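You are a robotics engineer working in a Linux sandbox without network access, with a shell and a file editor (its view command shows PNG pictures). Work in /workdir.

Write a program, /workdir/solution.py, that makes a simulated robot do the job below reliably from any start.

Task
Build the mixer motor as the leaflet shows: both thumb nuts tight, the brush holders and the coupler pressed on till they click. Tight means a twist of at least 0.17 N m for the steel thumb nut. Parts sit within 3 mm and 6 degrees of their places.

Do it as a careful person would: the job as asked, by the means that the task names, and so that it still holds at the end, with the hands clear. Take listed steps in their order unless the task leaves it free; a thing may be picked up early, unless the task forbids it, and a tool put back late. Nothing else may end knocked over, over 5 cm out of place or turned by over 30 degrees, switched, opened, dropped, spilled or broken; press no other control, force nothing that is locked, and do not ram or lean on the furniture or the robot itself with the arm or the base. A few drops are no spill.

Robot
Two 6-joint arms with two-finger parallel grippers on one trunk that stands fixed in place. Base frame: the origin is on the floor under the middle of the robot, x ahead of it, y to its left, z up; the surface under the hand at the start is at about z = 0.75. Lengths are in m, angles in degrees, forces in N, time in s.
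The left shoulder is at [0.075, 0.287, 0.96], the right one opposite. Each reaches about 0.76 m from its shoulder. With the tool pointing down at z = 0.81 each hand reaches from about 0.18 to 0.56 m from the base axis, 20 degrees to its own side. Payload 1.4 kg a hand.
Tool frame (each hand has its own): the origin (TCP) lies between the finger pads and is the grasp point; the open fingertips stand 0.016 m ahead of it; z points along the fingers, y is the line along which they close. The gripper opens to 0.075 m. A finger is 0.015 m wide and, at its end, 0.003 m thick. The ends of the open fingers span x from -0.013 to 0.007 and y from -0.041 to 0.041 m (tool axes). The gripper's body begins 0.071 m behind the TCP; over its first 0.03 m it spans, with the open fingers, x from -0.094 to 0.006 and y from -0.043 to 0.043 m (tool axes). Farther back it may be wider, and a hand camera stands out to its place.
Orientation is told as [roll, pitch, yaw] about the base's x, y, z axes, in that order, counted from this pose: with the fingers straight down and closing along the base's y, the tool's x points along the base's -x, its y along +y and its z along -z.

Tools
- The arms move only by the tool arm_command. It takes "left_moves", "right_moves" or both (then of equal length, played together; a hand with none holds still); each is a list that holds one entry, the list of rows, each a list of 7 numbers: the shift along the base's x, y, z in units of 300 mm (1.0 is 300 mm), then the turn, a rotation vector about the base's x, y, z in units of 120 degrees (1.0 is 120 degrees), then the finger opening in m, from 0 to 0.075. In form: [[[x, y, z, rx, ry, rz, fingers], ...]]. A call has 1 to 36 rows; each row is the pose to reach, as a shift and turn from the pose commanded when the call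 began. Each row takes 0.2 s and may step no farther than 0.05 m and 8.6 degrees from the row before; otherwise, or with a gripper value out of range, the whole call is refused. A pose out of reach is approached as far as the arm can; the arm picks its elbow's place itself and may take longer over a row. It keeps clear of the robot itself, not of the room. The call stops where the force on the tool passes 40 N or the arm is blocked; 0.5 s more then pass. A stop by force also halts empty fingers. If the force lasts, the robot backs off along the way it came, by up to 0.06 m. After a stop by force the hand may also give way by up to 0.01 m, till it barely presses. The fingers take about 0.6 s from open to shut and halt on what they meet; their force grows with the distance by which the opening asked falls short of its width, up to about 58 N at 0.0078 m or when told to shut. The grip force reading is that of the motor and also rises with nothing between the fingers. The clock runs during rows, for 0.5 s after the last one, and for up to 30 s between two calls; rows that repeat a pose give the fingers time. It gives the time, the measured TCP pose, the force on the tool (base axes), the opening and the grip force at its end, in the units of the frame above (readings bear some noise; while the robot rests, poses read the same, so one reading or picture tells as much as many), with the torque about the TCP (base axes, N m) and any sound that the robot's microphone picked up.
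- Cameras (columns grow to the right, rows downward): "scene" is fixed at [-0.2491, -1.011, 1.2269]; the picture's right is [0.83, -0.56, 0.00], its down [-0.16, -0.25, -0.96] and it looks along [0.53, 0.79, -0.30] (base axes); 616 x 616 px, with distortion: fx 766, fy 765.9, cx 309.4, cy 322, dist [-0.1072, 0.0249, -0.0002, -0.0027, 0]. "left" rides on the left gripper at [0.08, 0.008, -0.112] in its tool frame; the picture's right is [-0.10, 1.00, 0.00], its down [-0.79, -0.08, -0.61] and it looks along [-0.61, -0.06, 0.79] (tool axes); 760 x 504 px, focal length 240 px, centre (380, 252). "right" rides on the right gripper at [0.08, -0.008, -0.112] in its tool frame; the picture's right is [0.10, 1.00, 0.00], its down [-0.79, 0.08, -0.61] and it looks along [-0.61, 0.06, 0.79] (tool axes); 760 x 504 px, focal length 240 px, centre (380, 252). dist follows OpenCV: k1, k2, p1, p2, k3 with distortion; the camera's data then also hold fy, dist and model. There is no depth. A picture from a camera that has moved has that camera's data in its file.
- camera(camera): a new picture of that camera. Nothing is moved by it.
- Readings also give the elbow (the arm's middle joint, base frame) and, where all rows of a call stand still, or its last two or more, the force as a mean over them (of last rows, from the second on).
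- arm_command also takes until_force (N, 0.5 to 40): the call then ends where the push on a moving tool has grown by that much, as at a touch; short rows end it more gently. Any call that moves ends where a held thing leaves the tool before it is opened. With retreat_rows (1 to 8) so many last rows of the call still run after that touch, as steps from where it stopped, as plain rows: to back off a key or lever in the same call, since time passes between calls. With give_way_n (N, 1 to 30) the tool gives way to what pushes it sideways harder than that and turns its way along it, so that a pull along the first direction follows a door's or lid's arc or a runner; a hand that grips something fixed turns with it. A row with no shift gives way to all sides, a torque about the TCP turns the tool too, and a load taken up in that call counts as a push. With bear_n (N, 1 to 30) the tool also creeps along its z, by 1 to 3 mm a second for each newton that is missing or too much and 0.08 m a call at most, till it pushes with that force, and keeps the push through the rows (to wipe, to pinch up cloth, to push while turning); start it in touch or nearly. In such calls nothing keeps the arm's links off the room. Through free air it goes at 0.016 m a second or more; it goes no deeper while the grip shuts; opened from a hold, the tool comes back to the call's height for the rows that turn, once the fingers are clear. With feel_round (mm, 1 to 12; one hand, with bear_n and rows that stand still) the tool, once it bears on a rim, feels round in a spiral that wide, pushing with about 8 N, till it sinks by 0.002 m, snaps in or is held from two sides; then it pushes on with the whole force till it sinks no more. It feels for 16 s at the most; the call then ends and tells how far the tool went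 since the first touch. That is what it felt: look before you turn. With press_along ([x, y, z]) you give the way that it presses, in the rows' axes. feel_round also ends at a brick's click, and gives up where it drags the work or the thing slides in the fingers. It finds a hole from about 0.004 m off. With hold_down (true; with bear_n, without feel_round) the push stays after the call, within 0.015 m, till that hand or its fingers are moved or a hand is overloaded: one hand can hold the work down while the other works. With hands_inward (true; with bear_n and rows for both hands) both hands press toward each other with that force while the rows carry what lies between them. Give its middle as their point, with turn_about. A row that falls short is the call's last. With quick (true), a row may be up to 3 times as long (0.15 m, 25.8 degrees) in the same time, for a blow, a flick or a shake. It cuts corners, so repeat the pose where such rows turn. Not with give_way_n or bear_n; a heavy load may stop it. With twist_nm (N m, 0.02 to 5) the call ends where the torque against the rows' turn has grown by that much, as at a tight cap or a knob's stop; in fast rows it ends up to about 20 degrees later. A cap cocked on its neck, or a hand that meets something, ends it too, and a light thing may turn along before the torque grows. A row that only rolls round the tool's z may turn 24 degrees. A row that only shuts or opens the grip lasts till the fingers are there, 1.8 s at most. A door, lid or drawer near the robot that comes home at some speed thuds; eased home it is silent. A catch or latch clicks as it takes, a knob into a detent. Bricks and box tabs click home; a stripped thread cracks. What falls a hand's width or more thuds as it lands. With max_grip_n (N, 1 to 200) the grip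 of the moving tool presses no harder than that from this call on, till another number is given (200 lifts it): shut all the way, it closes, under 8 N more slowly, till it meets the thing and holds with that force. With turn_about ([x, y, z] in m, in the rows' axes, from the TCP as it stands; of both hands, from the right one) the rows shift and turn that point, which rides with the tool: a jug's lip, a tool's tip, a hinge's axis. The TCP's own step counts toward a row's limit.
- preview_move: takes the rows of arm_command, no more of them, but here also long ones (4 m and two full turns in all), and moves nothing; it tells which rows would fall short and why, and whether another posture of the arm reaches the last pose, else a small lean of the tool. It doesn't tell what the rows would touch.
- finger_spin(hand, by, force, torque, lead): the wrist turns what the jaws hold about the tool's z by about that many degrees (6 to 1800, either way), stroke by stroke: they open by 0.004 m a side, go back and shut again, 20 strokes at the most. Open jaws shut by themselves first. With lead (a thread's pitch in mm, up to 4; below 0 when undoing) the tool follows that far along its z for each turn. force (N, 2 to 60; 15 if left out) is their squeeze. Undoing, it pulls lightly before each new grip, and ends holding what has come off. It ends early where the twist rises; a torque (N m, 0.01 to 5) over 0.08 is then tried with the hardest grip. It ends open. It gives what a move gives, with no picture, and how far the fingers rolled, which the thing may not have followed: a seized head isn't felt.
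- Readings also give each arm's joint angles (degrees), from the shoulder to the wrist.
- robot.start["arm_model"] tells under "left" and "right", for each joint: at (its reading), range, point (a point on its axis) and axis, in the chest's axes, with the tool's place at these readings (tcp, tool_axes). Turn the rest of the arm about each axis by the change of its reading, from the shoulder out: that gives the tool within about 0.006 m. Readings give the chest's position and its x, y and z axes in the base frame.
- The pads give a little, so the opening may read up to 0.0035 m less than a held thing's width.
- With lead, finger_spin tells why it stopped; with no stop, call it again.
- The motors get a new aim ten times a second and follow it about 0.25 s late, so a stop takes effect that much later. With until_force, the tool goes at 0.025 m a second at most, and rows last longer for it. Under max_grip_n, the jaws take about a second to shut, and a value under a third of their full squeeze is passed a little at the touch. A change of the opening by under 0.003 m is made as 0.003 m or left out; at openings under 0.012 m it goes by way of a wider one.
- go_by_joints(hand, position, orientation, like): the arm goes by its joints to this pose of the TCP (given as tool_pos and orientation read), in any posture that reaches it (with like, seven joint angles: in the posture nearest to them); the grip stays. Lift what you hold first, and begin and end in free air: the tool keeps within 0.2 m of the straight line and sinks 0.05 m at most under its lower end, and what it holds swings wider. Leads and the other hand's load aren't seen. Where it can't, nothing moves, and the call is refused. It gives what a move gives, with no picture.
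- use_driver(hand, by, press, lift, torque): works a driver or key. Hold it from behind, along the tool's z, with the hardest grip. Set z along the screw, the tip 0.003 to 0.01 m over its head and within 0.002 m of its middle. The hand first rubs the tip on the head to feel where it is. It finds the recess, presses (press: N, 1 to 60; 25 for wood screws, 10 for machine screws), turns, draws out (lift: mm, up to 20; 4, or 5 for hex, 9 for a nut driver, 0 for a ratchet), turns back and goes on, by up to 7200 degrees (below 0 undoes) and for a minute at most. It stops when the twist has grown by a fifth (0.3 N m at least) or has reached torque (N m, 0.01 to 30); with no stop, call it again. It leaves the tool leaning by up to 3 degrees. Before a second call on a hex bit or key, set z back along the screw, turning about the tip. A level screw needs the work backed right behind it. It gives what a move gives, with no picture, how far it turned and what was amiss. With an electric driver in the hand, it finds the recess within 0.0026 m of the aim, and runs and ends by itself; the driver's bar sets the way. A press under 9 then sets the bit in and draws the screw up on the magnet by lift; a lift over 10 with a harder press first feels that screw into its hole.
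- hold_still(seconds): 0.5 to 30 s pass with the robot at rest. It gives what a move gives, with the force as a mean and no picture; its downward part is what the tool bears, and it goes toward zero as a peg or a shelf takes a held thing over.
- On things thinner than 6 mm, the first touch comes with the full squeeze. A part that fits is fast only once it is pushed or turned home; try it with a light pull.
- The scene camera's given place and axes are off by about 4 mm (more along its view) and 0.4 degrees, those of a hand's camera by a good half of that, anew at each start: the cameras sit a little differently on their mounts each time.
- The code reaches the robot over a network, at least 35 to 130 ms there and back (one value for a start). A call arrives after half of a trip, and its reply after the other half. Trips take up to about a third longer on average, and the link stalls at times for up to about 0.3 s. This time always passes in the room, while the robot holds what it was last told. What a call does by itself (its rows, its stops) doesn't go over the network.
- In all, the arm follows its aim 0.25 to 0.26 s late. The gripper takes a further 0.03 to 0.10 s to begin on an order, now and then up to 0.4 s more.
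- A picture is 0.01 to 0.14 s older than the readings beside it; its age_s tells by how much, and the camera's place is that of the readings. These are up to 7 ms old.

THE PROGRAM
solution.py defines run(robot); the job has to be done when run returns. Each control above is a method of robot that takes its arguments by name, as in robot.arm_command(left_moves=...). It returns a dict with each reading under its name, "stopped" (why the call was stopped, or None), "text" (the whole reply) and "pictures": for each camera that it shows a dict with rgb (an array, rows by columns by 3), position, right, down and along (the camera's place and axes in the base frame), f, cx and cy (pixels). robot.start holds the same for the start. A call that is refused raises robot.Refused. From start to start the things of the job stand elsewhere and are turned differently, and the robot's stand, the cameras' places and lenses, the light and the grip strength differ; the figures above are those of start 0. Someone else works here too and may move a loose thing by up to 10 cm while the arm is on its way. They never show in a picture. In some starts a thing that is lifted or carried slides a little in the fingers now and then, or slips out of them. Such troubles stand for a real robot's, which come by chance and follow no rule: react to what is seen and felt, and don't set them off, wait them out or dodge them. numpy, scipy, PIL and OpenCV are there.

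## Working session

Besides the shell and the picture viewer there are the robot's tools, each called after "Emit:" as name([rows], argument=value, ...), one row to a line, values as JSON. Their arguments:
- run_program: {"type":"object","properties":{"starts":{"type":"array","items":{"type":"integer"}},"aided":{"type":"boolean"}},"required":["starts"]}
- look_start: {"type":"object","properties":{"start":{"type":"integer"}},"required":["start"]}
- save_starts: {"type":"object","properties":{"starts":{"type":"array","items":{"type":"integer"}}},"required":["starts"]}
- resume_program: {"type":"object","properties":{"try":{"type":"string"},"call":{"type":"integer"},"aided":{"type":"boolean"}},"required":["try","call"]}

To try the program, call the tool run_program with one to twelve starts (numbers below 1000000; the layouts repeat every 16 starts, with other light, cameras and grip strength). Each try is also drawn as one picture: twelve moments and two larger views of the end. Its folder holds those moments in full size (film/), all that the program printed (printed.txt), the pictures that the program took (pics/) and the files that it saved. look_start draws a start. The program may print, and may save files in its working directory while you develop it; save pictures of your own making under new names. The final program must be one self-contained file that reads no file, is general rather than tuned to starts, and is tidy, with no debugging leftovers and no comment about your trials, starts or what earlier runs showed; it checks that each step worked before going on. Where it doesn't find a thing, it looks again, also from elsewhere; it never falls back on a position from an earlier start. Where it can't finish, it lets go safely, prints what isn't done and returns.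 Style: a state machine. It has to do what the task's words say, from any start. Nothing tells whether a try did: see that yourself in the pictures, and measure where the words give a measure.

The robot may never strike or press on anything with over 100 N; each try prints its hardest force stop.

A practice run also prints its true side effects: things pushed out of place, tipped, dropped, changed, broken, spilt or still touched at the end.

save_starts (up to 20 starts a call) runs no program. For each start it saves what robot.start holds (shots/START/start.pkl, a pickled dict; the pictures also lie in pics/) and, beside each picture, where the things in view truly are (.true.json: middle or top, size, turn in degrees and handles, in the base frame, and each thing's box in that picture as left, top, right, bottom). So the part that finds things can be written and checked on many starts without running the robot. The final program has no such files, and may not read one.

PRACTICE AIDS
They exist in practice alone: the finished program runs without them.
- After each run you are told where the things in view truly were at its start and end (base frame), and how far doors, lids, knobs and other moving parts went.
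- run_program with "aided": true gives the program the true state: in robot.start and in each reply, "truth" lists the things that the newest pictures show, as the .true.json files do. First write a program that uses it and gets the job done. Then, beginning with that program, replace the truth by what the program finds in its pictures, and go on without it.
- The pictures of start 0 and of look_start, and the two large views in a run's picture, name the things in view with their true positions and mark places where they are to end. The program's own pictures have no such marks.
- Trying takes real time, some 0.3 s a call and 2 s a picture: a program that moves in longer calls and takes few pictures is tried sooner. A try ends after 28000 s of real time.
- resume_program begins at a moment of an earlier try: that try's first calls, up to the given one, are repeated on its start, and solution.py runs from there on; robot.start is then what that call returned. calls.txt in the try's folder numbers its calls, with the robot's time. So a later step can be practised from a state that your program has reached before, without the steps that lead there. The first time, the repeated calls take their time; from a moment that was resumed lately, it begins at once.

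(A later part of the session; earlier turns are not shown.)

```bash
cd /workdir; cat src/i_hand.py src/j_world.py src/k_plan.py
```

```text
# ---------------------------------------------------------------- moving a hand

ROW_UNITS = np.r_[np.full(3, 0.3), np.full(3, np.radians(120))]
ROW_TURN = np.radians(7)
MAX_ROWS = 36


class Setback(Exception):
    """Something did not go as meant; the job goes on from a fresh look."""


def rows_needed(step, pace):
    return np.maximum(length(step[..., :3]) / pace, length(step[..., 3:]) / ROW_TURN)


def straight(start, end, pace):
    """Poses, one a row, on the straight line to end."""
    step = gap(start, end)
    count = int(rows_needed(step, pace)) + 1
    return nudged(start, step * np.arange(1, count + 1)[:, None] / count)


def swing(hand, start, end, pace):
    """Joint angles, one set a row, on the way between two postures; the ends are eased."""
    way = np.linspace(start, end, 41)
    tools = chain(hand, way)[0]
    effort = np.r_[0, np.cumsum(rows_needed(gap(tools[:-1], tools[1:]), pace) + 1e-6)]
    marks = np.linspace(0, effort[-1], int(effort[-1] + 0.5) + 2)[1:]
    marks = np.insert(marks, -1, marks[-1] - marks[0] / 4)
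    return start + np.interp(marks, effort, np.linspace(0, 1, 41))[:, None] * (end - start)


class Hand:
    """One arm: what it reads, what it was told, and what it holds."""

    def __init__(self, robot, name, calibrations):
        self.robot, self.name, self.calibrations = robot, name, calibrations
        self.note(robot.start)
        self.command, self.opening = self.read, min(self.width, WIDEST)
        self.lag = np.zeros(6)      # the command leads the reading by this step
        self.load = None            # the held thing, with its pose in the tool's axes

    def note(self, reply):
        turned = Rotation.from_euler("xyz", reply[f"{self.name}_orientation"], degrees=True)
        self.read = pose(turned.as_matrix() @ DOWN, reply[f"{self.name}_tool_pos"])
        self.joints = joints_for(self.name, self.read)
        self.width, self.force = reply[f"{self.name}_width"], np.array(reply[f"{self.name}_wrist_force"])
        self.stopped, self.text = reply.get("stopped"), reply.get("text", "")

    @property
    def calibration(self):
        return self.calibrations[self.name]

    @property
    def tool(self):
        """Where the tool truly is."""
        return self.calibration.tool_at(self.joints)

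    @property
    def held(self):
        return Thing(self.load.kind, self.tool @ self.load.pose)

    def as_read(self, T):
        return chain(self.name, self.calibration.joints_for(T))[0]

    def look(self):
        picture = self.robot.camera(camera=self.name)["pictures"][self.name]
        return View(picture, self.calibration, self.joints, float(np.clip(self.width, 0, WIDEST)))

    def send(self, commands, **options):
        """Plays commanded poses, one a row. Tells whether they all ran."""
        while len(commands):
            steps = gap(self.command, commands[:MAX_ROWS])
            count = max(1, np.cumprod(length(steps[:, 3:]) < np.radians(120)).sum())
            rows = np.c_[steps[:count] / ROW_UNITS, np.full(count, self.opening)]
            self.note(self.robot.arm_command(**{f"{self.name}_moves": [rows.tolist()]}, **options))
            if self.stopped:
                self.forget_command()
                return False
            self.command, commands = commands[count - 1], commands[count:]
        return True

    def forget_command(self):
        """After a stop the robot takes the place it has reached as its command."""
        self.command, self.lag = self.read, np.zeros(6)

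    def move_freely(self, commands):
        if not self.send(commands):
            raise Setback(f"the {self.name} hand was stopped: {self.stopped}")
        self.lag = gap(self.read, self.command)
        if length(self.lag[:3]) > 0.03:
            self.forget_command()
            raise Setback(f"the {self.name} hand fell short")

    def follow(self, postures, pace=0.04):
        """Goes through free air by way of these joint angles."""
        legs = zip([joints_for(self.name, self.command)] + postures, postures)
        self.move_freely(chain(self.name, np.vstack([swing(self.name, a, b, pace) for a, b in legs]))[0])

    def glide(self, T, pace=0.015):
        """Goes straight through free air, making up for the lag."""
        self.move_freely(straight(self.command, nudged(self.as_read(T), self.lag), pace))

    def arrive(self, T, tolerance=0.7 * MM, tries=3):
        for _ in range(tries):
            self.glide(T)
            miss = gap(self.tool, T)
            if length(miss[:3]) < tolerance and length(miss[3:]) < np.radians(0.8):
                break

    def feel_to(self, T, steer=True):
        """A step down that may meet something. Tells whether the tool got there."""
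        aim = self.as_read(T)
        self.send(straight(self.command, nudged(aim, self.lag), 0.006))
        miss = gap(self.read, aim)
        if steer:
            self.lag = self.lag + miss * [0.8, 0.8, 0, 0.8, 0.8, 0.8]
        return not self.stopped and miss[2] > -4.5 * MM

    def set_fingers(self, opening, rows=1, **options):
        self.opening = float(np.clip(opening, 0, WIDEST))
        self.send(np.array([self.command] * rows), **options)


# ---------------------------------------------------------------- the room as the robot knows it

FAR = 0.03      # clearances are measured up to this
WRIST = box_corners(-84, -4, 40, -280, -200)


def robot_cloud():
    """Points on the robot's own shelf, arm bases and mast."""
    shelf = [(x, y, 0.85) for x in spaced(0.08, 0.164, 0.02) for y in spaced(-0.437, 0.437, 0.012)]
    front = [(0.164, y, z) for z in (0.797, 0.815, 0.833) for y in spaced(-0.437, 0.437, 0.012)]
    posts = [(*spot, z) for at in ((0.06, 0.3), (0.06, -0.3), (0, 0))
             for spot in ring(0.05, 10, at) for z in spaced(0.86, 1.1, 0.025)]
    return np.array(shelf + front + posts)


def leaning_plane(spots):
    """x = a + b * y + c * height of the leaflet's face, and the spots on it."""
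    terms = np.c_[np.ones(len(spots)), spots[:, 1], spots[:, 2] - BENCH]
    samples = np.random.default_rng(0).integers(len(spots), size=(300, 3))
    planes = (np.linalg.pinv(terms[samples]) @ spots[samples, :1])[..., 0]
    on_plane = np.abs(planes @ terms.T - spots[:, 0]) < 4 * MM
    on_plane = on_plane[np.argmax(on_plane.sum(1) * (np.abs(planes[:, 1]) < 0.6) * (np.abs(planes[:, 2]) < 1))]
    return np.linalg.lstsq(terms[on_plane], spots[on_plane, 0], rcond=None)[0], on_plane


def clutter_cloud(spots, things):
    """Points on whatever else stands on the bench: the leaflet, a guard line beside it, and other spots."""
    skins = np.vstack([thing.skin for thing in things])
    spots = spots[(spots[:, 2] > BENCH + 0.012) & (spots[:, 2] < BENCH + 0.4) & within(spots, np.array([[0.2, -0.8], [0.95, 0.8]]))]
    spots = spots[cKDTree(skins[:, :2]).query(spots[:, :2])[0] > 0.02]
    clouds = [robot_cloud()]
    if len(spots) > 40:
        (a, b, c), on_plane = leaning_plane(spots)
        low, high = np.percentile(spots[on_plane, 1], [1, 99]) + [-0.04, 0.04]
        y, z = (grid.ravel() for grid in np.meshgrid(spaced(low, high, 0.012), spaced(0, 0.35, 0.012)))
        clouds.append(np.c_[a + b * y + c * z, y, BENCH + z])
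        y, z = (grid.ravel() for grid in np.meshgrid(spaced(-0.6, 0.6, 0.015), spaced(0, 0.11, 0.015)))
        clouds.append(np.c_[a + b * y + np.where(z > 0.03, 0.02, 0), y, BENCH + z][(y > high) | (z < 0.03)])
        spots = spots[~on_plane & (spots[:, 0] < a + b * spots[:, 1] + 0.06)]
    backed = cKDTree(spots).query(spots, 3)[0][:, -1] < 0.03
    clouds += [spaced(spot * [1, 1, 0] + BENCH * UP, spot, 0.012) for spot in spots[backed]]
    return np.vstack(clouds)


class Bulk:
    """The gripper, with what it holds, as convex pieces in the tool's axes."""

    def __init__(self, opening, load=None):
        pieces = gripper_pieces(opening) + CAMERA + [WRIST] + ([load.skin] if load else [])
        solids = gripper_solids(round(opening / MM)) + [half_spaces(piece) for piece in pieces[len(BODY) + 4:]]
        self.planes = np.vstack(solids).astype(np.float32)
        self.firsts = np.cumsum([0] + [len(planes) for planes in solids[:-1]])
        self.corners = np.vstack(pieces)
        self.box = self.corners.min(0) - FAR, self.corners.max(0) + FAR

    def clearance(self, tools, cloud):
        """For each tool pose, the distance to the nearest point of the cloud."""
        corners, result = carry(tools, self.corners), np.full(len(tools), FAR)
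        cloud = cloud[((cloud > corners.min((0, 1)) - FAR) & (cloud < corners.max((0, 1)) + FAR)).all(1)]
        for i, T in enumerate(tools):
            local = (cloud - T[:3, 3]) @ T[:3, :3]
            local = local[((local > self.box[0]) & (local < self.box[1])).all(1)].astype(np.float32)
            if len(local):
                outside = np.maximum.reduceat(self.planes[:, :3] @ local.T + self.planes[:, 3:], self.firsts)
                result[i] = min(result[i], outside.min())
        return result

    def height(self, tools, behind=np.inf):
        """How far the lowest corner is above the bench; only those with the tool's z under behind count."""
        return (tools[..., 2, :3] @ self.corners[self.corners[:, 2] < behind].T).min(-1) + tools[..., 2, 3] - BENCH


class World:
    """The loose parts, the motor as far as it is built, and what else is in the way."""

    def __init__(self, things, spots):
        self.things = [thing for thing in things if thing.kind is not FRAME]
        self.motor = next(thing for thing in things if thing.kind is FRAME)
        self.fitted = []        # things with their poses in the frame's axes
        self.clutter = clutter_cloud(spots, things)
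        self.area = bounds(np.array([thing.middle for thing in things]))      # surely on the bench

    def everything(self, without=None):
        return [thing for thing in self.things + [self.motor] if thing is not without]

    def cloud(self, without=None):
        return np.vstack([thing.skin for thing in self.everything(without)] + [self.clutter])

    def rebuild(self):
        shape = Shape(2.5).join(FRAME.shape, np.eye(4))
        for part in self.fitted:
            shape.join(part.kind.shape, part.pose)
        self.motor.kind = Kind("motor", shape, STUD_TOP, period=180)

    def free_spots(self, thing, reserved=np.zeros((0, 2)), count=24):
        """Well-spread places on the bench with the most room for the thing and the fingers."""
        spots = np.stack(np.meshgrid(*(spaced(a, b, 0.012) for a, b in self.area.T)), -1).reshape(-1, 2)
        room = cKDTree(np.vstack([self.cloud(thing)[:, :2], reserved])).query(spots)[0] - thing.kind.radius
        room = np.minimum(room, 0.05) - 0.01 * np.abs(spots[:, 1])
        chosen = []
        while len(chosen) < count and room.max() > 0.018:
            chosen.append(spots[np.argmax(room)])
            room[length(spots - chosen[-1]) < 0.05] = 0
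        return chosen


def raised(hand, q, height):
    """A posture near q with the tool at least this high, drawn in as far as the reach demands."""
    T = chain(hand, q)[0]
    inward = -about("z", q[0])[:, 0] * np.arange(0, 0.3, 0.01)[:, None]
    position = T[:3, 3] + max(0, height - T[2, 3]) * UP + inward
    eased = tool_axes(q[0], np.clip(q[3], 5, 35), q[4] / 2) @ about("z", -q[5])
    postures = joints_for(hand, np.stack([pose(R, position) for R in (T[:3, :3], eased)], 1).reshape(-1, 4, 4))
    detour = np.add.outer(length(inward), [0, 0.04]).ravel()
    return postures[np.argmin(detour + (joint_room(hand, postures) < 3))]


def route(hand, start, end, cloud, bulk):
    """Tool poses by which the hand gets from start to end with room to spare, going no higher than it must."""
    ends = joints_for(hand, np.array([start, end]))
    heights = (0.83, 0.87, 0.91, 0.95, 1.0)
    plans = [[]] + [[raised(hand, q, z) for q in ends] for z in heights]
    plans += [[raised(hand, ends[0], a), raised(hand, ends.mean(0), 1.02), raised(hand, ends[1], b)]
              for a in heights[::2] for b in heights[::2]]
    best = -np.inf, None
    for plan in plans:
        postures = [ends[0]] + plan + [ends[1]]
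        tools = chain(hand, np.vstack([ends[:1]] + [swing(hand, a, b, 0.015) for a, b in zip(postures, postures[1:])]))[0]
        room = np.minimum(bulk.clearance(tools, cloud), bulk.height(tools))
        gone = np.r_[0, np.cumsum(length(np.diff(tools[:, :3, 3], axis=0)))]
        needed = np.minimum(0.024, np.minimum(room[0] + 0.15 * gone, room[-1] + 0.15 * (gone[-1] - gone)))
        best = max(best, ((room - needed).min(), postures[1:]), key=lambda pair: pair[0])
        if best[0] > -2 * MM:
            break
    if best[0] < -0.016:
        raise Setback(f"the {hand} hand has no free way")
    return chain(hand, np.array(best[1]))[0]


# ---------------------------------------------------------------- choosing grasps

@dataclass(frozen=True)
class Pinch:
    """A way to hold a part, in mm: the point on its axis that is gripped, and how far ahead of the TCP that lies."""
    height: float
    depth: float
    width: float
    turn: float = 0         # 0: the fingers close along the part's y; 90: along its x
    steepest: float = 90    # degrees by which the tool may be pitched against the part's axis
    cost: float = 0


PINCHES = {
    BEARING: [Pinch(7.5, 13, 26), Pinch(6, 12.5, 26, cost=1.0)],
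    HOLDER: [Pinch(17, 11, 15.6, turn=90, steepest=32), Pinch(16, 12, 30, cost=1.0)],
    BRASS: [Pinch(29, 8, 14), Pinch(21, 12, 14, cost=1.0)],
    STATOR: [Pinch(17, 4, 56, steepest=44)],
    ARMATURE: [Pinch(100, 0, 8), Pinch(85, 6, 8, cost=1.0)],
    BLUE: [Pinch(13, 9, 14), Pinch(11, 12, 14, cost=1.0)],
    BRIDGE: [Pinch(5, 13, 38, steepest=44), Pinch(6.5, 13, 38, steepest=44, cost=1.0)],
    NUT: [Pinch(9.5, 11, 25)],
    FAN: [Pinch(11, 10, 54, steepest=44)],
    COUPLER: [Pinch(10, 10, 30)],
}
PICK_GAP, RELEASE_GAP = 9 * MM, 5 * MM      # between an open finger and the part
REGRASP_COST = 4.0


@dataclass(eq=False)
class Grasp:
    pinch: Pinch
    pitch: float

    @property
    def width(self):
        return self.pinch.width * MM

    @property
    def tool(self):
        """The tool's pose in the part's axes."""
        R = tool_axes(self.pinch.turn, self.pitch)
        return pose(R, (self.pinch.height * UP - R @ [0.5, 0, self.pinch.depth]) * MM)


@lru_cache(maxsize=None)
def grasps_of(kind):
    pitches = np.r_[either_way(56, 4), -90, -78, -66, 66, 78, 90]
    return [Grasp(pinch, pitch) for pinch in PINCHES[kind] for pitch in pitches if abs(pitch) <= pinch.steepest]


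def symmetries(kind, T):
    """The turns that leave the part, lying as at T, as it is."""
    if kind.period:
        yaws = np.arange(0, 360, kind.period)
    elif abs(T[2, 2]) > 0.9:
        yaws = np.arange(0, 360, 15)
    else:
        yaws = angle(T[2, 1], T[2, 0]) + np.array([0, 180])
    turns = pose(about("z", yaws))
    flipped = pose(about("y", 180), 2 * kind.middle)
    return np.vstack([turns, turns @ flipped]) if kind.reversible and abs(T[2, 2]) < 0.9 else turns


def shortfall(value, least, ample):
    """A cost that is 0 from ample on, 2 at least, and endless under that."""
    return np.where(value < least, np.inf, 2 * np.clip((ample - value) / (ample - least), 0, 1) ** 2)


class Placement:
    """One pose of a part, and what each grasp of each hand costs there."""

    def __init__(self, thing, rise, gap, least_room, cloud):
        self.thing, self.rise, self.gap, self.least_room, self.cloud = thing, rise, gap, least_room, cloud
        self.grasps = grasps_of(thing.kind)
        self.tools = thing.pose @ symmetries(thing.kind, thing.pose)[:, None] @ np.array([g.tool for g in self.grasps])
        tilt = np.degrees(np.arccos(np.clip(-self.tools[..., 2, 2], -1, 1)))
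        bulk = bulk_at(40)
        cost = ((tilt / 28) ** 2 + [grasp.pinch.cost / 2 for grasp in self.grasps]
                + shortfall(bulk.height(self.tools), 0, 1.5 * MM) + shortfall(bulk.height(self.tools, 0), 3 * MM, 12 * MM))
        self.costs = np.array([cost + reach_cost(hand, self.tools, rise) for hand in SIDES])
        self.best = self.costs.min(1).ravel()       # for each hand and grasp
        self.checked = False

    def check(self):
        """Adds the cost of what is in the way."""
        for pinch in PINCHES[self.thing.kind]:
            open_ = np.isfinite(self.costs).any(0) & [grasp.pinch == pinch for grasp in self.grasps]
            if open_.any():
                room = np.minimum(*(bulk_at(round(pinch.width + 2 * gap / MM)).clearance(self.tools[open_], self.cloud)
                                    for gap in (0, self.gap)))
                self.costs[:, open_] += shortfall(room, self.least_room, self.least_room + 9 * MM)
        self.best, self.checked = self.costs.min(1).ravel(), True
        return self

    def tool_for(self, choice, near=None):
        """The best tool pose for this hand and grasp; of much the same ones, that with the least turn from near."""
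        hand, grasp = divmod(choice, len(self.grasps))
        tools, costs = self.tools[:, grasp], self.costs[hand, :, grasp]
        return tools[np.argmin(costs + (0 if near is None else 0.15 * length(gap(near, tools)[:, 3:])))]


@lru_cache(maxsize=None)
def bulk_at(opening_mm):
    return Bulk(min(opening_mm * MM, WIDEST))


def reach_cost(hand, tools, rise):
    low, high = (joints_for(hand, shifted(tools, lift * UP)) for lift in (0, rise))
    room = np.minimum(joint_room(hand, low), joint_room(hand, high) + 1.5)
    return shortfall(room, 5, 16) + 0.1 * (low[..., 5] / 90) ** 2


@dataclass
class Move:
    """One carry: from where the thing is to a stop on the bench or to its seat."""
    hand: str
    grasp: Grasp
    source: Placement
    target: Placement
    choice: int
    cost: float


def plan_move(source, goals, stops):
    """The first carry of the cheapest way to one of the goals, by way of two stops at the most."""
    stops = lru_cache(stops)
    source.check()
    while True:
        direct = (source.best + np.array([goal.best for goal in goals])).min(1)
        chains = [[goals[np.argmin(direct)]]]
        if direct.min() > REGRASP_COST + 1 and stops():
            chains += stop_chains(source, goals, stops())
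        cost, best = min(((chain_cost([source] + way), way) for way in chains), key=lambda pair: pair[0])
        if not np.isfinite(cost):
            return None
        unchecked = [placement for placement in best if not placement.checked]
        if not unchecked:
            choice = int(np.argmin(source.best + best[0].best))
            hand, grasp = divmod(choice, len(source.grasps))
            return Move(list(SIDES)[hand], source.grasps[grasp], source, best[0], choice, cost)
        for placement in unchecked:
            placement.check()


def chain_cost(placements):
    return sum((a.best + b.best).min() + REGRASP_COST for a, b in zip(placements, placements[1:])) - REGRASP_COST


def stop_chains(source, goals, stops):
    """The cheapest way by one stop, and the cheapest by two."""
    at_stop = np.array([stop.best for stop in stops])
    to_stop = (source.best + at_stop).min(1)
    onward = np.array([(goal.best + at_stop).min(1) for goal in goals])
    from_stop, goal = onward.min(0), onward.argmin(0)
    only = np.argmin(to_stop + from_stop)
    arrive, leave = to_stop[:, None] + at_stop, from_stop[:, None] + at_stop
    between = np.argmin(arrive.min(0) + leave.min(0))
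    first, second = np.argmin(arrive[:, between]), np.argmin(leave[:, between])
    return [[stops[only], goals[goal[only]]], [stops[first], stops[second], goals[goal[second]]]]
```

```bash
cd /workdir; cat src/l_job.py dev/harness.py dev/cfg.py dev/off.py dev/t6.py dev/build.py solution.py
```

```text
# ---------------------------------------------------------------- the leaflet's steps

@dataclass(eq=False)
class Step:
    kind: Kind
    seat: tuple             # where the part's origin belongs, in mm in the frame's axes
    entry: float            # its height where it first meets what guides it
    release: float = 0      # how far over the seat it may be let go
    on_shaft: bool = False

    def pose(self, height=None):
        x, y, z = self.seat
        return pose(position=np.array([x, y, z if height is None else height]) * MM)


SHAFT_TOP = 139.6
STAGES = [
    [Step(BEARING, (0, 0, 16.6), 22.5, release=2.5)],
    [Step(HOLDER, (0, side * SOCKET_Y, 19), 28) for side in (1, -1)],
    [Step(BRASS, (side * STUD_X, 0, 12), STUD_TOP) for side in (1, -1)],
    [Step(STATOR, (0, 0, 45), STUD_TOP - 5)],
    [Step(ARMATURE, (0, 0, 16.6), 78)],
    [Step(BLUE, (side * STUD_X, 0, 72.5), STUD_TOP) for side in (1, -1)],
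    [Step(BRIDGE, (0, 0, 92.5), SHAFT_TOP, on_shaft=True)],
    [Step(NUT, (side * STUD_X, 0, 99.5), STUD_TOP, release=4) for side in (1, -1)],
    [Step(BEARING, (0, 0, 99.5), SHAFT_TOP, release=2.5, on_shaft=True)],
    [Step(FAN, (0, 0, 109.5), SHAFT_TOP, on_shaft=True)],
    [Step(COUPLER, (0, 0, 127.5), SHAFT_TOP, on_shaft=True)],
]

# x, y (to the hand's own side), yaw, pitch and lean of the tool for the first look round
SURVEY = [(0.30, 0.34, 0, 0, 0), (0.45, 0.36, 0, 25, 0), (0.42, 0.44, -75, 5, 0), (0.36, 0.26, 0, 5, 25),
          (0.43, 0.26, -85, 0, 0), (0.45, 0.20, 0, 25, 0), (0.41, 0.08, -95, 5, 10), (0.43, 0.03, -10, 25, 0),
          (0.30, 0.08, -20, 0, 0), (0.38, 0.13, 55, 5, -10), (0.43, 0.30, 75, 0, -10), (0.36, 0.30, 10, 10, -25)]
IN_HAND = np.array([0.6, 0.4, 0.6, 0.3, 1.0, 0.3])      # how far a held part may have shifted, in the tool's axes


def survey_pose(hand, x, y, yaw, pitch, lean, height=0.93):
    side = SIDES[hand]
    return pose(tool_axes(side * yaw, pitch, side * lean), [x, side * y, height])


def parking(hand):
    return survey_pose(hand, 0.24, 0.45, 30, 0, 0, 1.0)


def hover_rise(thing):
    """How far over its grasp the hand stops to look at a thing on the bench."""
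    return min(thing.skin[:, 2].max() - BENCH, 0.038) + 0.016


class State(Enum):
    SURVEY = auto()
    PLAN = auto()
    FIND = auto()
    PICK = auto()
    SET_DOWN = auto()
    FIT = auto()
    PRESS = auto()
    TIGHTEN = auto()
    CHECK = auto()
    RECOVER = auto()
    FINISH = auto()
    END = auto()


class Job:
    """The state machine: each state is a method that returns the next state."""

    def __init__(self, robot):
        self.robot = robot
        self.calibrations = {name: Calibration(name) for name in SIDES}
        self.hands = {name: Hand(robot, name, self.calibrations) for name in SIDES}
        self.hand = None        # the one that is not parked
        self.world = self.move = self.step = None
        self.stages = [list(stage) for stage in STAGES]
        self.state = State.SURVEY

    def advance(self):
        self.state = getattr(self, self.state.name.lower())()

    # ------------------------------------------------------------ getting about

    def travel(self, goal):
        hand = self.hand
        bulk = Bulk(max(hand.width, hand.opening), hand.load)
        tools = route(hand.name, hand.tool, goal, self.world.cloud(), bulk)
        hand.follow(list(hand.calibration.joints_for(tools)))

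    def use(self, name):
        if self.hand is not None and self.hand.name != name:
            self.travel(parking(self.hand.name))
        self.hand = self.hands[name]
        return self.hand

    # ------------------------------------------------------------ states

    def survey(self):
        views = []
        for hand in self.hands.values():
            if hand.read[2, 3] < 0.95:
                hand.glide(shifted(hand.tool, (0.96 - hand.read[2, 3]) * UP), 0.03)
        for name, hand in self.hands.items():
            hand.opening = 0.03
            hand.follow([joints_for(name, parking(name))])
        for name, hand in self.hands.items():
            for place in SURVEY:
                hand.follow([joints_for(name, survey_pose(name, *place))], 0.045)
                views.append(hand.look())
            hand.follow([joints_for(name, parking(name))])
        spots, equations = calibrate_by_spots(views, self.calibrations)
        things = search([kind for kind in KINDS for _ in range(kind.count)], views, [])
        calibrate_by_things(views, self.calibrations, things, equations)
        self.world = World(things, spots)
        return State.PLAN

    def stops_for(self, thing):
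        """Places on the bench where the thing may be put down to be gripped anew."""
        kind, cloud = thing.kind, self.world.cloud(thing)
        spots = self.world.free_spots(thing)
        stops = []
        for tip, lift in {kind.rests[0] if not thing.turns else (0, 0), next(r for r in kind.rests if r[0] == thing.rest[0])}:
            rests = [(tip, lift)] if tip or not thing.rest[0] else [(tip + 5, lift + 0.6), (tip - 5, lift + 0.6)]
            yaws = np.arange(0, kind.period or 360, 30) if kind.period or tip else [0]
            yaws = np.arange(0, 360, 30) if tip or len(rests) > 1 else yaws
            for rest, yaw, spot in product(rests[:1], yaws, spots):
                stop = Thing(kind, kind.resting(rest, yaw, spot), (tip, lift))
                stops.append(Placement(stop, hover_rise(stop), PICK_GAP, 5 * MM, cloud))
        return stops

    def plan(self):
        self.stages = [stage for stage in self.stages if stage]
        if not self.stages:
            return State.FINISH
        world, moves = self.world, []
        for thing in (thing for thing in world.things if thing.kind is self.stages[0][0].kind):
            cloud = world.cloud(thing)
            goals = {Placement(Thing(step.kind, world.motor.pose @ step.pose(step.seat[2] + step.release)),
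                               (step.entry + 14 - step.seat[2] - step.release) * MM, RELEASE_GAP, 0.5 * MM, cloud): step
                     for step in self.stages[0]}
            move = plan_move(Placement(thing, hover_rise(thing), PICK_GAP, 3 * MM, cloud), list(goals), lambda: self.stops_for(thing))
            if move:
                moves.append((move, goals.get(move.target)))
        if not moves:
            return State.FINISH
        self.move, self.step = min(moves, key=lambda pair: pair[0].cost)
        return State.PICK

    def pick(self):
        move, hand, thing = self.move, self.use(self.move.hand), self.move.source.thing
        tool = move.source.tool_for(move.choice, hand.tool)
        on_thing, others = inverse(thing.pose) @ tool, self.world.everything(thing)
        hand.opening = min(move.grasp.width + 2 * PICK_GAP, WIDEST)
        self.travel(shifted(tool, move.source.rise * UP))
        if rate(thing, [hand.look()], others, 8) < FOUND:
            return State.FIND
        tool = thing.pose @ on_thing
        for height in (move.source.rise - 0.012, 0.012, 0.004):
            hand.glide(shifted(tool, height * UP))
        hand.arrive(tool, 0.8 * MM, 2)
        hand.set_fingers(max(move.grasp.width - 9 * MM, 0))
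        view = hand.look()
        relocate(thing, [view], others, 3)
        self.world.things.remove(thing)
        hand.load = Thing(thing.kind, inverse(view.tool) @ thing.pose @ on_thing @ inverse(move.grasp.tool))
        hand.glide(shifted(tool, move.source.rise * UP))
        return State.FIT if self.step else State.SET_DOWN

    def target_pose(self):
        move = self.move
        return move.target.tool_for(move.choice, self.hand.tool) @ inverse(move.grasp.tool)

    def see_load(self, view):
        hand = self.hand
        held = Thing(hand.load.kind, view.tool @ hand.load.pose)
        seen = sightings(held, [view], self.world.everything())
        match = refine(held, seen, IN_HAND, axes=view.tool[:3, :3]) if seen else 0
        hand.load.pose = inverse(view.tool) @ held.pose
        return match

    def see_motor(self, view, others=()):
        return relocate(self.world.motor, [view], list(others) + self.world.things, 4)

    def set_down(self):
        hand, target, place = self.hand, self.move.target, self.target_pose()
        self.travel(shifted(place @ inverse(hand.load.pose), target.rise * UP))
        self.see_load(hand.look())
        tool = place @ inverse(hand.load.pose)
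        for height in (target.rise - 0.012, 0.012, 0.004, 0.0, -0.0015):
            hand.glide(shifted(tool, height * UP))
        hand.set_fingers(self.move.grasp.width + 2 * PICK_GAP)
        hand.load = None
        hand.glide(shifted(tool, target.rise * UP))
        thing = Thing(target.thing.kind, target.thing.settled, target.thing.rest)
        if rate(thing, [hand.look()], self.world.everything(), 8) < FOUND:
            return State.FIND
        self.world.things.append(thing)
        return State.PLAN

    def fit(self):
        hand, step, motor = self.hand, self.step, self.world.motor
        spin = pose((inverse(motor.pose) @ self.target_pose())[:3, :3])

        def tool_at(height):
            return motor.pose @ step.pose(height) @ spin @ inverse(hand.load.pose)

        self.travel(tool_at(step.entry + 18))
        hand.glide(tool_at(step.entry + 11))
        view = hand.look()
        self.see_load(view)
        self.see_motor(view, [hand.held])
        hand.glide(tool_at(step.entry + 6))
        bottom = step.seat[2] + step.release
        heights = [h for h in step.entry + np.array([3, 0, -3, -6]) if h > bottom]
        heights += list(spaced(heights[-1], bottom - 2, 10)[1:])
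        for height in heights:
            if not hand.feel_to(tool_at(height), steer=height >= step.entry):
                break
        hand.look()
        if step.kind in (HOLDER, COUPLER):
            return State.PRESS
        if step.kind is NUT:
            return State.TIGHTEN
        return State.CHECK

    def check(self):
        hand, step = self.hand, self.step
        hand.set_fingers(self.move.grasp.width + 2 * RELEASE_GAP)
        hand.load = None
        hand.glide(shifted(hand.tool, min(self.move.target.rise, 0.06) * UP))
        view = hand.look()
        self.world.fitted.append(Thing(step.kind, step.pose()))
        self.world.rebuild()
        self.stages[0].remove(step)
        return State.PLAN

    def finish(self):
        return State.END


def run(robot):
    job = Job(robot)
    while job.state is not State.END:
        job.advance()
# dev harness: logs, checkpoints, truth comparison. solution.py stub: from harness import run
import sys,os,time,re,glob,traceback,io; sys.path.insert(0,'/workdir/dev')
os.environ['OMP_NUM_THREADS']='1';os.environ['OPENBLAS_NUM_THREADS']='1'
import lib,build,pickle; build.load(globals())
np.set_printoptions(suppress=True,precision=2,linewidth=200);cv2.setNumThreads(1)
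NAMES={'motor frame':FRAME,'ball bearing':BEARING,'long brass pillar':BRASS,'short blue pillar':BLUE,'stator':STATOR,'armature':ARMATURE,'bearing bridge':BRIDGE,'cooling fan':FAN,'brush holder':HOLDER,'steel thumb nut':NUT,'black coupler':COUPLER,'peg board':BOARD}
STD=('left_','right_','chest','t:')
class Proxy:
    def __init__(s,robot): s.r=robot;s.start=robot.start;s.Refused=robot.Refused;s.n=0;s.truth={};s.t=0;s.job=None;s.last=None;s.log=[]
    def __getattr__(s,name):
        def call(**k):
            r=getattr(s.r,name)(**k);s.n+=1;s.last=r;s.t=r.get('t',s.t)
            if r.get('truth'): s.truth=r['truth']
            extra=[l for l in r['text'].split('\n') if l.strip() and not l.startswith(STD)]
            if name!='camera' and (r.get('stopped') or name!='arm_command' or any('joints allow' not in l for l in extra)): print('   #%d'%s.n,name,{a:b for a,b in k.items() if 'moves' not in a},r.get('stopped'),[l[:400] for l in extra if 'joints allow' not in l])
            return r
        return call
def ident(o):
    if isinstance(o,Proxy): return 'robot'
    if isinstance(o,Kind) and o in KINDS: return 'K%d'%KINDS.index(o)
    if isinstance(o,Step):
        for i,st in enumerate(STAGES):
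            if o in st: return 'S%d,%d'%(i,st.index(o))
class P(pickle.Pickler):
    def persistent_id(s,o): return ident(o)
def load_job(f,robot):
    class U(pickle.Unpickler):
        def persistent_load(s,i): return robot if i=='robot' else KINDS[int(i[1:])] if i[0]=='K' else STAGES[int(i[1:].split(',')[0])][int(i.split(',')[1])]
        def find_class(s,m,n): return globals()[n] if m in('harness','__main__','off') else super().find_class(m,n)
    return U(open(f,'rb')).load()
def truth_in_frame(R,kinds=None):
    f=[t for t in R.truth if t['name']=='motor frame']
    if not f: return 'no frame in view'
    f=f[0];F=pose(about('z',f['yaw']),[*f['centre'][:2],.75]);out=[]
    for t in R.truth:
        p=carry(inverse(F),np.array(t['centre']))*1e3
        if t is not f and abs(p[0])<62 and abs(p[1])<45 and (kinds is None or NAMES.get(t['name']) in kinds): out.append('%s (%.1f %.1f z0 %.1f) t%s y%d'%(t['name'].split()[-1],p[0],p[1],p[2]-t['size'][2]*500,t['tilt'],wrap(t['yaw']-f['yaw'])))
    return 'frame %s %s t%s: '%(f['centre'][:2],f['yaw'],f['tilt'])+'; '.join(out)
def wrapm(cls,name,after):
    f=getattr(cls,name)
    def g(self,*a,**k):
        b=after(self,None,a,k,None,True);r=f(self,*a,**k);after(self,r,a,k,b,False);return r
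    setattr(cls,name,g)
def install(R):
    def send(h,r,a,k,b,pre):
        if pre: return (h.command.copy(),h.read.copy())
        R.log.append(dict(n=R.n,t=R.t,hand=h.name,c0=b[0],r0=b[1],rows=np.array(a[0][-3:]),c=h.command,r=h.read,F=h.force,w=h.width,load=h.load.kind.name if h.load else None,state=R.job.state.name))
    wrapm(Hand,'send',send)
    def feel(h,r,a,k,b,pre):
        if not pre: print('   #%d feel'%R.n,'z %.1f'%((inverse(R.job.world.motor.pose)@h.held.pose)[2,3]*1e3 if h.load else h.tool[2,3]*1e3-750),'miss',gap(h.tool,a[0])/STEP,'F',h.force,r)
    wrapm(Hand,'feel_to',feel)
    def arr(h,r,a,k,b,pre):
        if not pre: print('   #%d arrive miss'%R.n,gap(h.tool,a[0])/STEP)
    wrapm(Hand,'arrive',arr)
    def fing(h,r,a,k,b,pre):
        if not pre: print('   #%d fingers %.1f -> %.1f'%(R.n,a[0]*1e3,h.width*1e3),R.last[h.name+'_finger_force'])
    wrapm(Hand,'set_fingers',fing)
    def look(h,v,a,k,b,pre):
        if pre: return
        v.n=R.n;R.view=v;os.makedirs('v',exist_ok=True)
        pickle.dump(dict(png=cv2.imencode('.png',v.rgb)[1],f=v.focal,hand=v.hand,joints=v.joints,opening=v.opening,cal=h.calibration.values,truth=R.truth,state=R.job.state.name),open('v/%04d.pkl'%R.n,'wb'))
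    wrapm(Hand,'look',look)
    def load(j,r,a,k,b,pre):
        if pre: return j.hand.load.pose.copy()
        H=j.hand.held;tr=[t for t in R.truth if NAMES.get(t['name']) is H.kind];e=min([(np.array(t['centre'])-H.middle)*1e3 for t in tr],key=length) if tr else None
        print('   #%d load match %.2f'%(R.n,r),'shift',gap(b,j.hand.load.pose)/STEP,'truth-est',e,[t['tilt'] for t in tr])
    wrapm(Job,'see_load',load)
    def mot(j,r,a,k,b,pre):
        if pre: return j.world.motor.pose.copy()
        tr=[t for t in R.truth if t['name']=='motor frame'];print('   #%d motor match %.2f'%(R.n,r),'shift',gap(b,j.world.motor.pose)/STEP,'truth-est',tr and (np.array(tr[0]['centre'][:2])-j.world.motor.pose[:2,3])*1e3)
    wrapm(Job,'see_motor',mot)
def run(robot):
    out=sys.stdout;sys.stdout=open('out.txt','w',buffering=1);R=Proxy(robot);cfg={}
    exec(open('/workdir/dev/cfg.py').read(),globals(),cfg);globals().update(cfg)
    start=int(os.getcwd().split('start')[-1].split('_')[0].split('/')[0]);job=None
    if robot.start.get('t',0)>0 or 't' not in robot.start:
        f=cfg['RESUME'];job=load_job(f,R);R.n=int(os.path.basename(f).split('_')[0]);print('resumed',f)
        if job.world: job.world.rebuild()
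    else: job=Job(R)
    R.job=job;install(R);os.makedirs('ck',exist_ok=True);t0=time.time()
    try:
        while job.state is not State.END:
            st=job.state;m=job.move
            if m is not None:
                for p in (m.source,m.target): p.cloud=None
            with open('ck/%04d_%s.pkl'%(R.n,st.name),'wb') as f: P(f).dump(job)
            print('== #%d %s t=%.0f real=%.0f cpu=%.0f'%(R.n,st.name,R.t,time.time()-t0,time.process_time()),'%s %s pitch %d turn %d cost %.1f -> %s'%(m.source.thing.kind.name,m.hand,m.grasp.pitch,m.grasp.pinch.turn,m.cost,job.step.seat if job.step else (m.target.thing.middle,m.target.thing.rest)) if st is State.PICK else '')
            if cfg.get('hook') and cfg['hook'](job,R): break
            job.advance()
            if st.name in('CHECK','PRESS','TIGHTEN','FIT') and R.truth: print('   TRUTH',truth_in_frame(R))
    except Exception: traceback.print_exc(file=sys.stdout);print(traceback.format_exc()[-600:],file=out)
    pickle.dump(R.log,open('moves.pkl','wb'));print('end',job.state,'left',sum(map(len,job.stages)),'t',R.t,'calls',R.n,'real',round(time.time()-t0),file=out)
def hook(job,R): return job.state.name in('PRESS','FIND')
import sys,os,time; sys.path.insert(0,'/workdir/dev')
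os.environ['OMP_NUM_THREADS']='1';os.environ['OPENBLAS_NUM_THREADS']='1'
import lib,build,pickle; build.load(globals())
np.set_printoptions(suppress=True,precision=2,linewidth=200);cv2.setNumThreads(1)
NAMES={'motor frame':FRAME,'ball bearing':BEARING,'long brass pillar':BRASS,'short blue pillar':BLUE,'stator':STATOR,'armature':ARMATURE,'bearing bridge':BRIDGE,'cooling fan':FAN,'brush holder':HOLDER,'steel thumb nut':NUT,'black coupler':COUPLER,'peg board':BOARD}
def true_thing(t):
    k=NAMES[t['name']];R=about('z',t['yaw'])
    if k is HOLDER and t['tilt']>45: R=R@about('y',-90)
    T=pose(R,np.array(t['centre'])-R@k.middle);rest=(0,8 if T[2,3]>.755 else 0)
    if k is HOLDER and t['tilt']>45: T=T@pose(about('z',180));rest=k.rests[0]
    return Thing(k,T,rest)
def mkview(l,cal):
    h=l['cam'];T=pose(lib.rpy2R(l['read'][h+'_orientation']),l['read'][h+'_tool_pos']);v=View(l['pic'],cal[h],joints_for(h,T),l['read'][h+'_width']);v.tag=l['tag'];v.truth=l['truth'];return v
def survey(s,cached=True):
    dn=f'/workdir/runs/008_start{s}' if isinstance(s,int) else s;L=lib.load_log(dn);cal={h:Calibration(h) for h in SIDES}
    V=[mkview(l,cal) for l in L if l['tag']=='survey'];f=dn+'/cal.pkl'
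    if cached and os.path.exists(f):
        vals,cams,spots=pickle.load(open(f,'rb'));cal={h:Calibration(h,vals[h]) for h in SIDES}
        for v,c in zip(V,cams): v.camera=c;v.mount=cal[v.hand].mount
    else:
        spots,eq=calibrate_by_spots(V,cal);F=search([k for k in KINDS for i in range(k.count)],V,[]);calibrate_by_things(V,cal,F,eq);print('found',len(F));pickle.dump(({h:c.values for h,c in cal.items()},[v.camera for v in V],spots),open(f,'wb'))
    tr={(t['name'],tuple(t['centre'])):t for l in L for t in l['truth'] or [] if t['name'] in NAMES}
    return L,V,cal,spots,[true_thing(t) for t in tr.values()]
def draw(v,things,c,half=.04,n=300,others=()):
    p=dict(rgb=v.rgb,f=v.focal,cx=v.centre[0]+.5,cy=v.centre[1]+.5);c=np.asarray(c);im=lib.look_at(p,c,half,n,v.camera)
    z=unit(c-v.eye);ex=unit(np.cross(z,UP));ey=np.cross(z,ex)
    for t in things:
        X=carry(t.pose,t.kind.shape.outline(carry(inverse(t.pose),v.eye))[0]);X=X[~v.behind(X,[o for o in list(things)+list(others) if o is not t])];d=X-v.eye;d=d/(d@z)[:,None]*length(c-v.eye)
        for u in np.c_[d@ex,d@ey]/half*n/2+n/2: cv2.circle(im,tuple((u*16).astype(int)),12,(0,255,0),-1,16,4)
    return im
STARTS=(1,4,7,12,13,14,15)
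from off import *
class Rb: start={f'{h}_{k}':v for h in SIDES for k,v in dict(orientation=[0,0,0],tool_pos=[.3,SIDES[h]*.3,1],width=.07,wrist_force=[0,0,0]).items()}
for s in map(int,sys.argv[1:]):
    L,V,cal,spots,TT=survey(s);j=Job(Rb);j.world=W=World(TT,spots)
    while True:
        t0=time.time();st=j.plan()
        if st is not State.PICK: print(st,j.stages and j.stages[0][0].kind.name);break
        m=j.move;t=m.source.thing;print(t.kind.name,t.middle,m.hand,m.grasp.pitch,m.grasp.pinch.turn,round(m.cost,1),joints_for(m.hand,m.source.tool_for(m.choice)).round(0),joints_for(m.hand,m.target.tool_for(m.choice)).round(0),j.step.seat if j.step else (m.target.thing.middle,m.target.thing.rest),round(time.time()-t0,1))
        W.things.remove(t)
        if j.step: W.fitted.append(Thing(t.kind,j.step.pose()));W.rebuild();j.stages[0].remove(j.step)
        else: u=m.target.thing;W.things.append(Thing(u.kind,u.settled,u.rest))
import glob,sys
def source(): return ''.join(open(f).read() for f in sorted(glob.glob('/workdir/src/*.py')))
def load(ns):
    for f in sorted(glob.glob('/workdir/src/*.py')): exec(compile(open(f).read(),f,'exec'),ns)
if __name__=='__main__': open('/workdir/solution.py','w').write(source())
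import sys; sys.path.insert(0,'/workdir/dev')
from harness import run
```

View /workdir/start0/pics/000_scene.png

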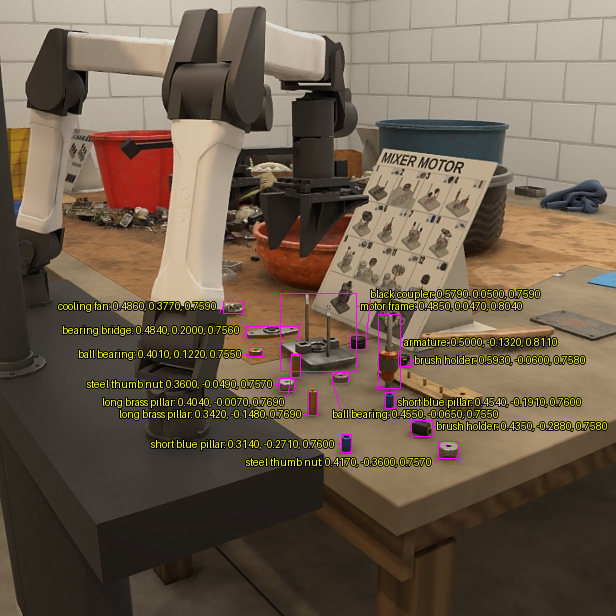

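View /workdir/dev/leaflet.png

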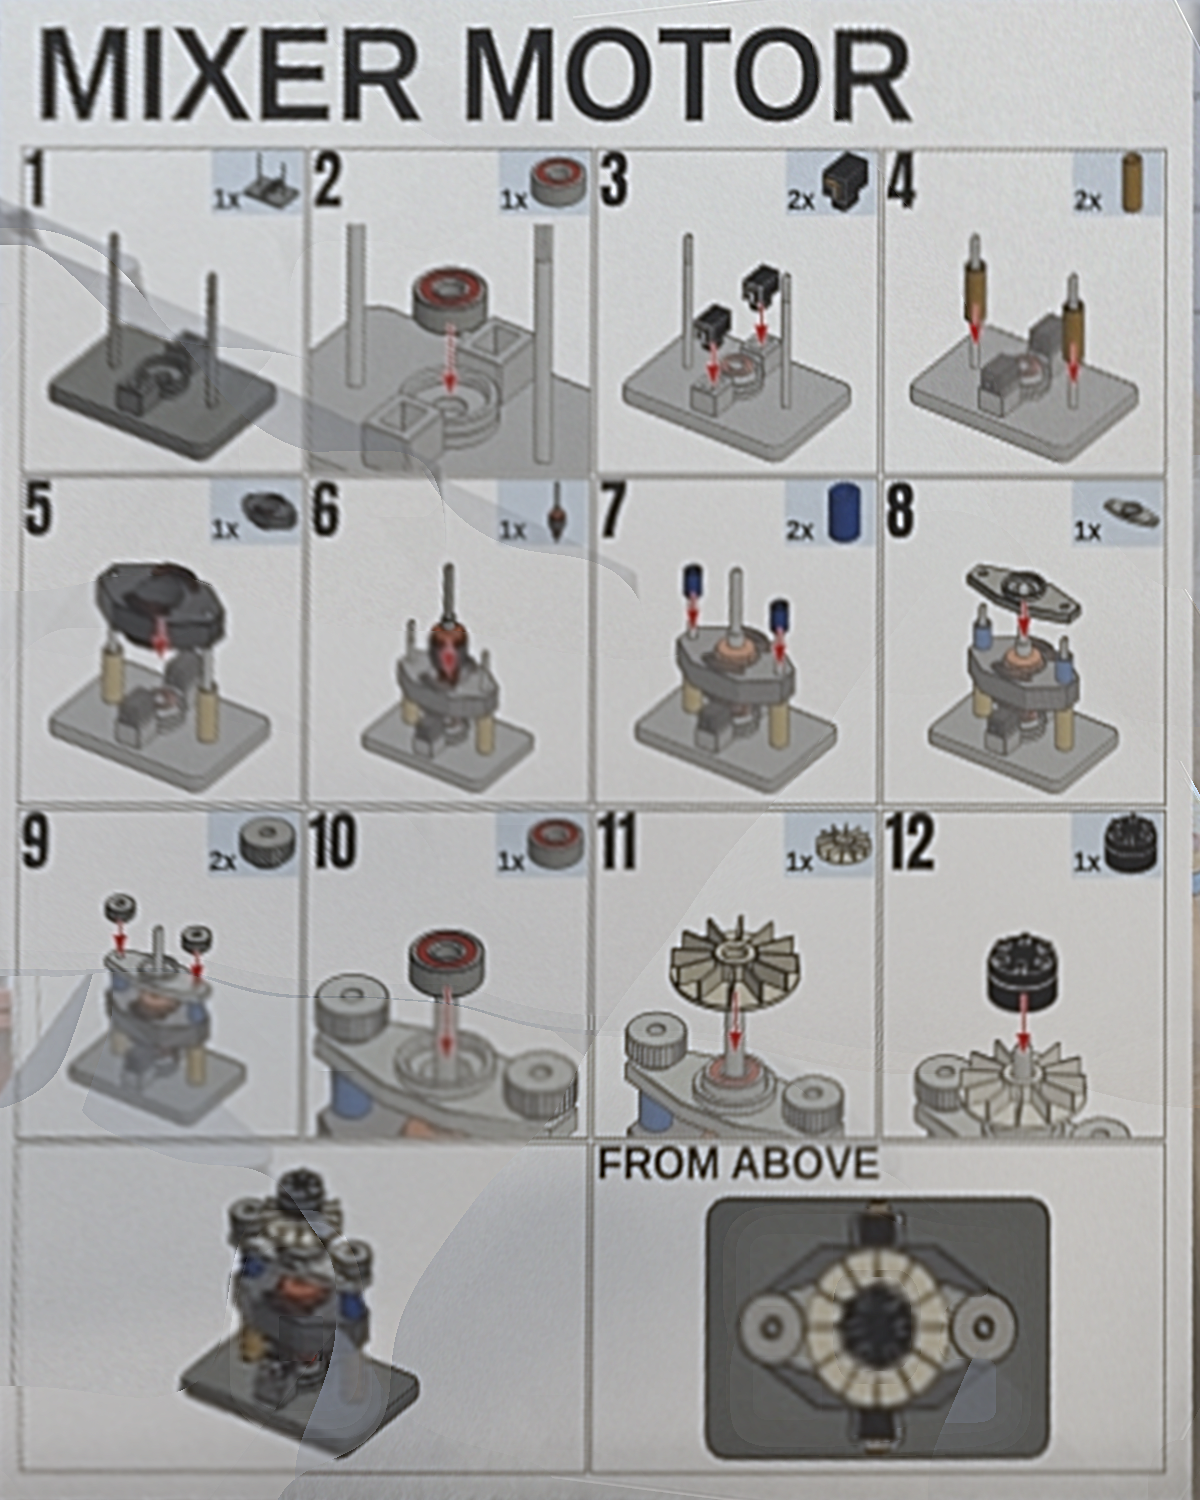

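Emit:
run_program(starts=[7,2], aided=true)

```text
start 7: the program ran to its end; ended at 175 s after 113 calls; force stops 0; side effects: mx brush1 is still touched; picture: runs/009_start7/film.png
truly, at the start (base frame, m): motor frame middle [0.367, -0.063, 0.804], turned 41.0 degrees; ball bearing middle [0.404, 0.313, 0.755], turned -7.0 degrees; ball bearing middle [0.45, 0.12, 0.755], turned 18.0 degrees; long brass pillar middle [0.308, 0.069, 0.769], turned -54.0 degrees; short blue pillar middle [0.29, -0.353, 0.76], turned 157.0 degrees; long brass pillar middle [0.454, -0.316, 0.769], turned 35.0 degrees; short blue pillar middle [0.34, -0.274, 0.76], turned 137.0 degrees; stator middle [0.338, 0.144, 0.766], turned -163.0 degrees; armature middle [0.309, -0.203, 0.811], turned 16.0 degrees; bearing bridge middle [0.208, -0.029, 0.756], turned 43.0 degrees; cooling fan middle [0.196, 0.13, 0.759], turned -66.0 degrees; brush holder middle [0.45, -0.246, 0.758], turned -165.0 degrees; steel thumb nut middle [0.452, -0.194, 0.757], turned 95.0 degrees; brush holder middle [0.314, -0.473, 0.758], turned -68.0 degrees; steel thumb nut middle [0.253, -0.227, 0.757], turned 34.0 degrees; black coupler middle [0.431, 0.177, 0.759], turned 72.0 degrees
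truly, at the end (base frame, m): motor frame middle [0.367, -0.062, 0.804], turned 41.0 degrees; ball bearing middle [0.404, 0.313, 0.755], turned -7.0 degrees; ball bearing middle [0.367, -0.062, 0.774], turned -19.0 degrees; long brass pillar middle [0.308, 0.069, 0.769], turned -54.0 degrees; short blue pillar middle [0.29, -0.353, 0.76], turned 157.0 degrees; long brass pillar middle [0.454, -0.316, 0.769], turned 35.0 degrees; short blue pillar middle [0.34, -0.274, 0.76], turned 137.0 degrees; stator middle [0.338, 0.144, 0.766], turned -163.0 degrees; armature middle [0.309, -0.203, 0.811], turned 16.0 degrees; brush holder middle [0.45, -0.246, 0.758], turned -165.0 degrees; steel thumb nut middle [0.452, -0.194, 0.757], turned 95.0 degrees; brush holder middle [0.385, -0.083, 0.79], turned -139.0 degrees; steel thumb nut middle [0.253, -0.227, 0.757], turned 34.0 degrees; black coupler middle [0.431, 0.177, 0.759], turned 72.0 degrees; peg board middle [0.395, -0.275, 0.761], turned -90.0 degrees; leaflet middle [0.604, 0.028, 0.917], turned -90.0 degrees
end State.PRESS left 14 t 174.7 calls 113 real 137

start 2: the program ran to its end; ended at 173 s after 114 calls; force stops 0; side effects: mx brush0 is still touched; picture: runs/009_start2/film.png
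truly, at the start (base frame, m): motor frame middle [0.41, 0.037, 0.804], turned -96.0 degrees; ball bearing middle [0.447, 0.344, 0.755], turned 143.0 degrees; ball bearing middle [0.234, -0.092, 0.755], turned -29.0 degrees; long brass pillar middle [0.486, 0.206, 0.769], turned -89.0 degrees; short blue pillar middle [0.334, 0.023, 0.76], turned 97.0 degrees; long brass pillar middle [0.254, -0.004, 0.769], turned -25.0 degrees; short blue pillar middle [0.272, -0.297, 0.76], turned 68.0 degrees; stator middle [0.236, 0.163, 0.766], turned 111.0 degrees; armature middle [0.374, -0.083, 0.811], turned -154.0 degrees; bearing bridge middle [0.402, 0.19, 0.756], turned 15.0 degrees; cooling fan middle [0.338, 0.374, 0.759], turned 93.0 degrees; brush holder middle [0.462, -0.356, 0.758], turned -41.0 degrees; steel thumb nut middle [0.495, 0.061, 0.757], turned -114.0 degrees; brush holder middle [0.368, -0.302, 0.758], turned -130.0 degrees; steel thumb nut middle [0.273, -0.172, 0.757], turned -178.0 degrees; black coupler middle [0.324, 0.29, 0.759], turned 113.0 degrees
truly, at the end (base frame, m): motor frame middle [0.41, 0.037, 0.804], turned -97.0 degrees; ball bearing middle [0.447, 0.344, 0.755], turned 143.0 degrees; ball bearing middle [0.41, 0.037, 0.774], turned -44.0 degrees; long brass pillar middle [0.486, 0.206, 0.769], turned -89.0 degrees; short blue pillar middle [0.334, 0.023, 0.76], turned 97.0 degrees; long brass pillar middle [0.254, -0.004, 0.769], turned -25.0 degrees; short blue pillar middle [0.272, -0.297, 0.76], turned 68.0 degrees; stator middle [0.236, 0.163, 0.766], turned 111.0 degrees; armature middle [0.374, -0.083, 0.811], turned -154.0 degrees; bearing bridge middle [0.402, 0.19, 0.756], turned 15.0 degrees; cooling fan middle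 [0.338, 0.374, 0.759], turned 93.0 degrees; brush holder middle [0.382, 0.042, 0.791], turned -100.0 degrees; steel thumb nut middle [0.495, 0.061, 0.757], turned -114.0 degrees; brush holder middle [0.368, -0.302, 0.758], turned -130.0 degrees; steel thumb nut middle [0.273, -0.172, 0.757], turned -178.0 degrees; black coupler middle [0.324, 0.29, 0.759], turned 113.0 degrees
end State.PRESS left 14 t 173.3 calls 114 real 133
```

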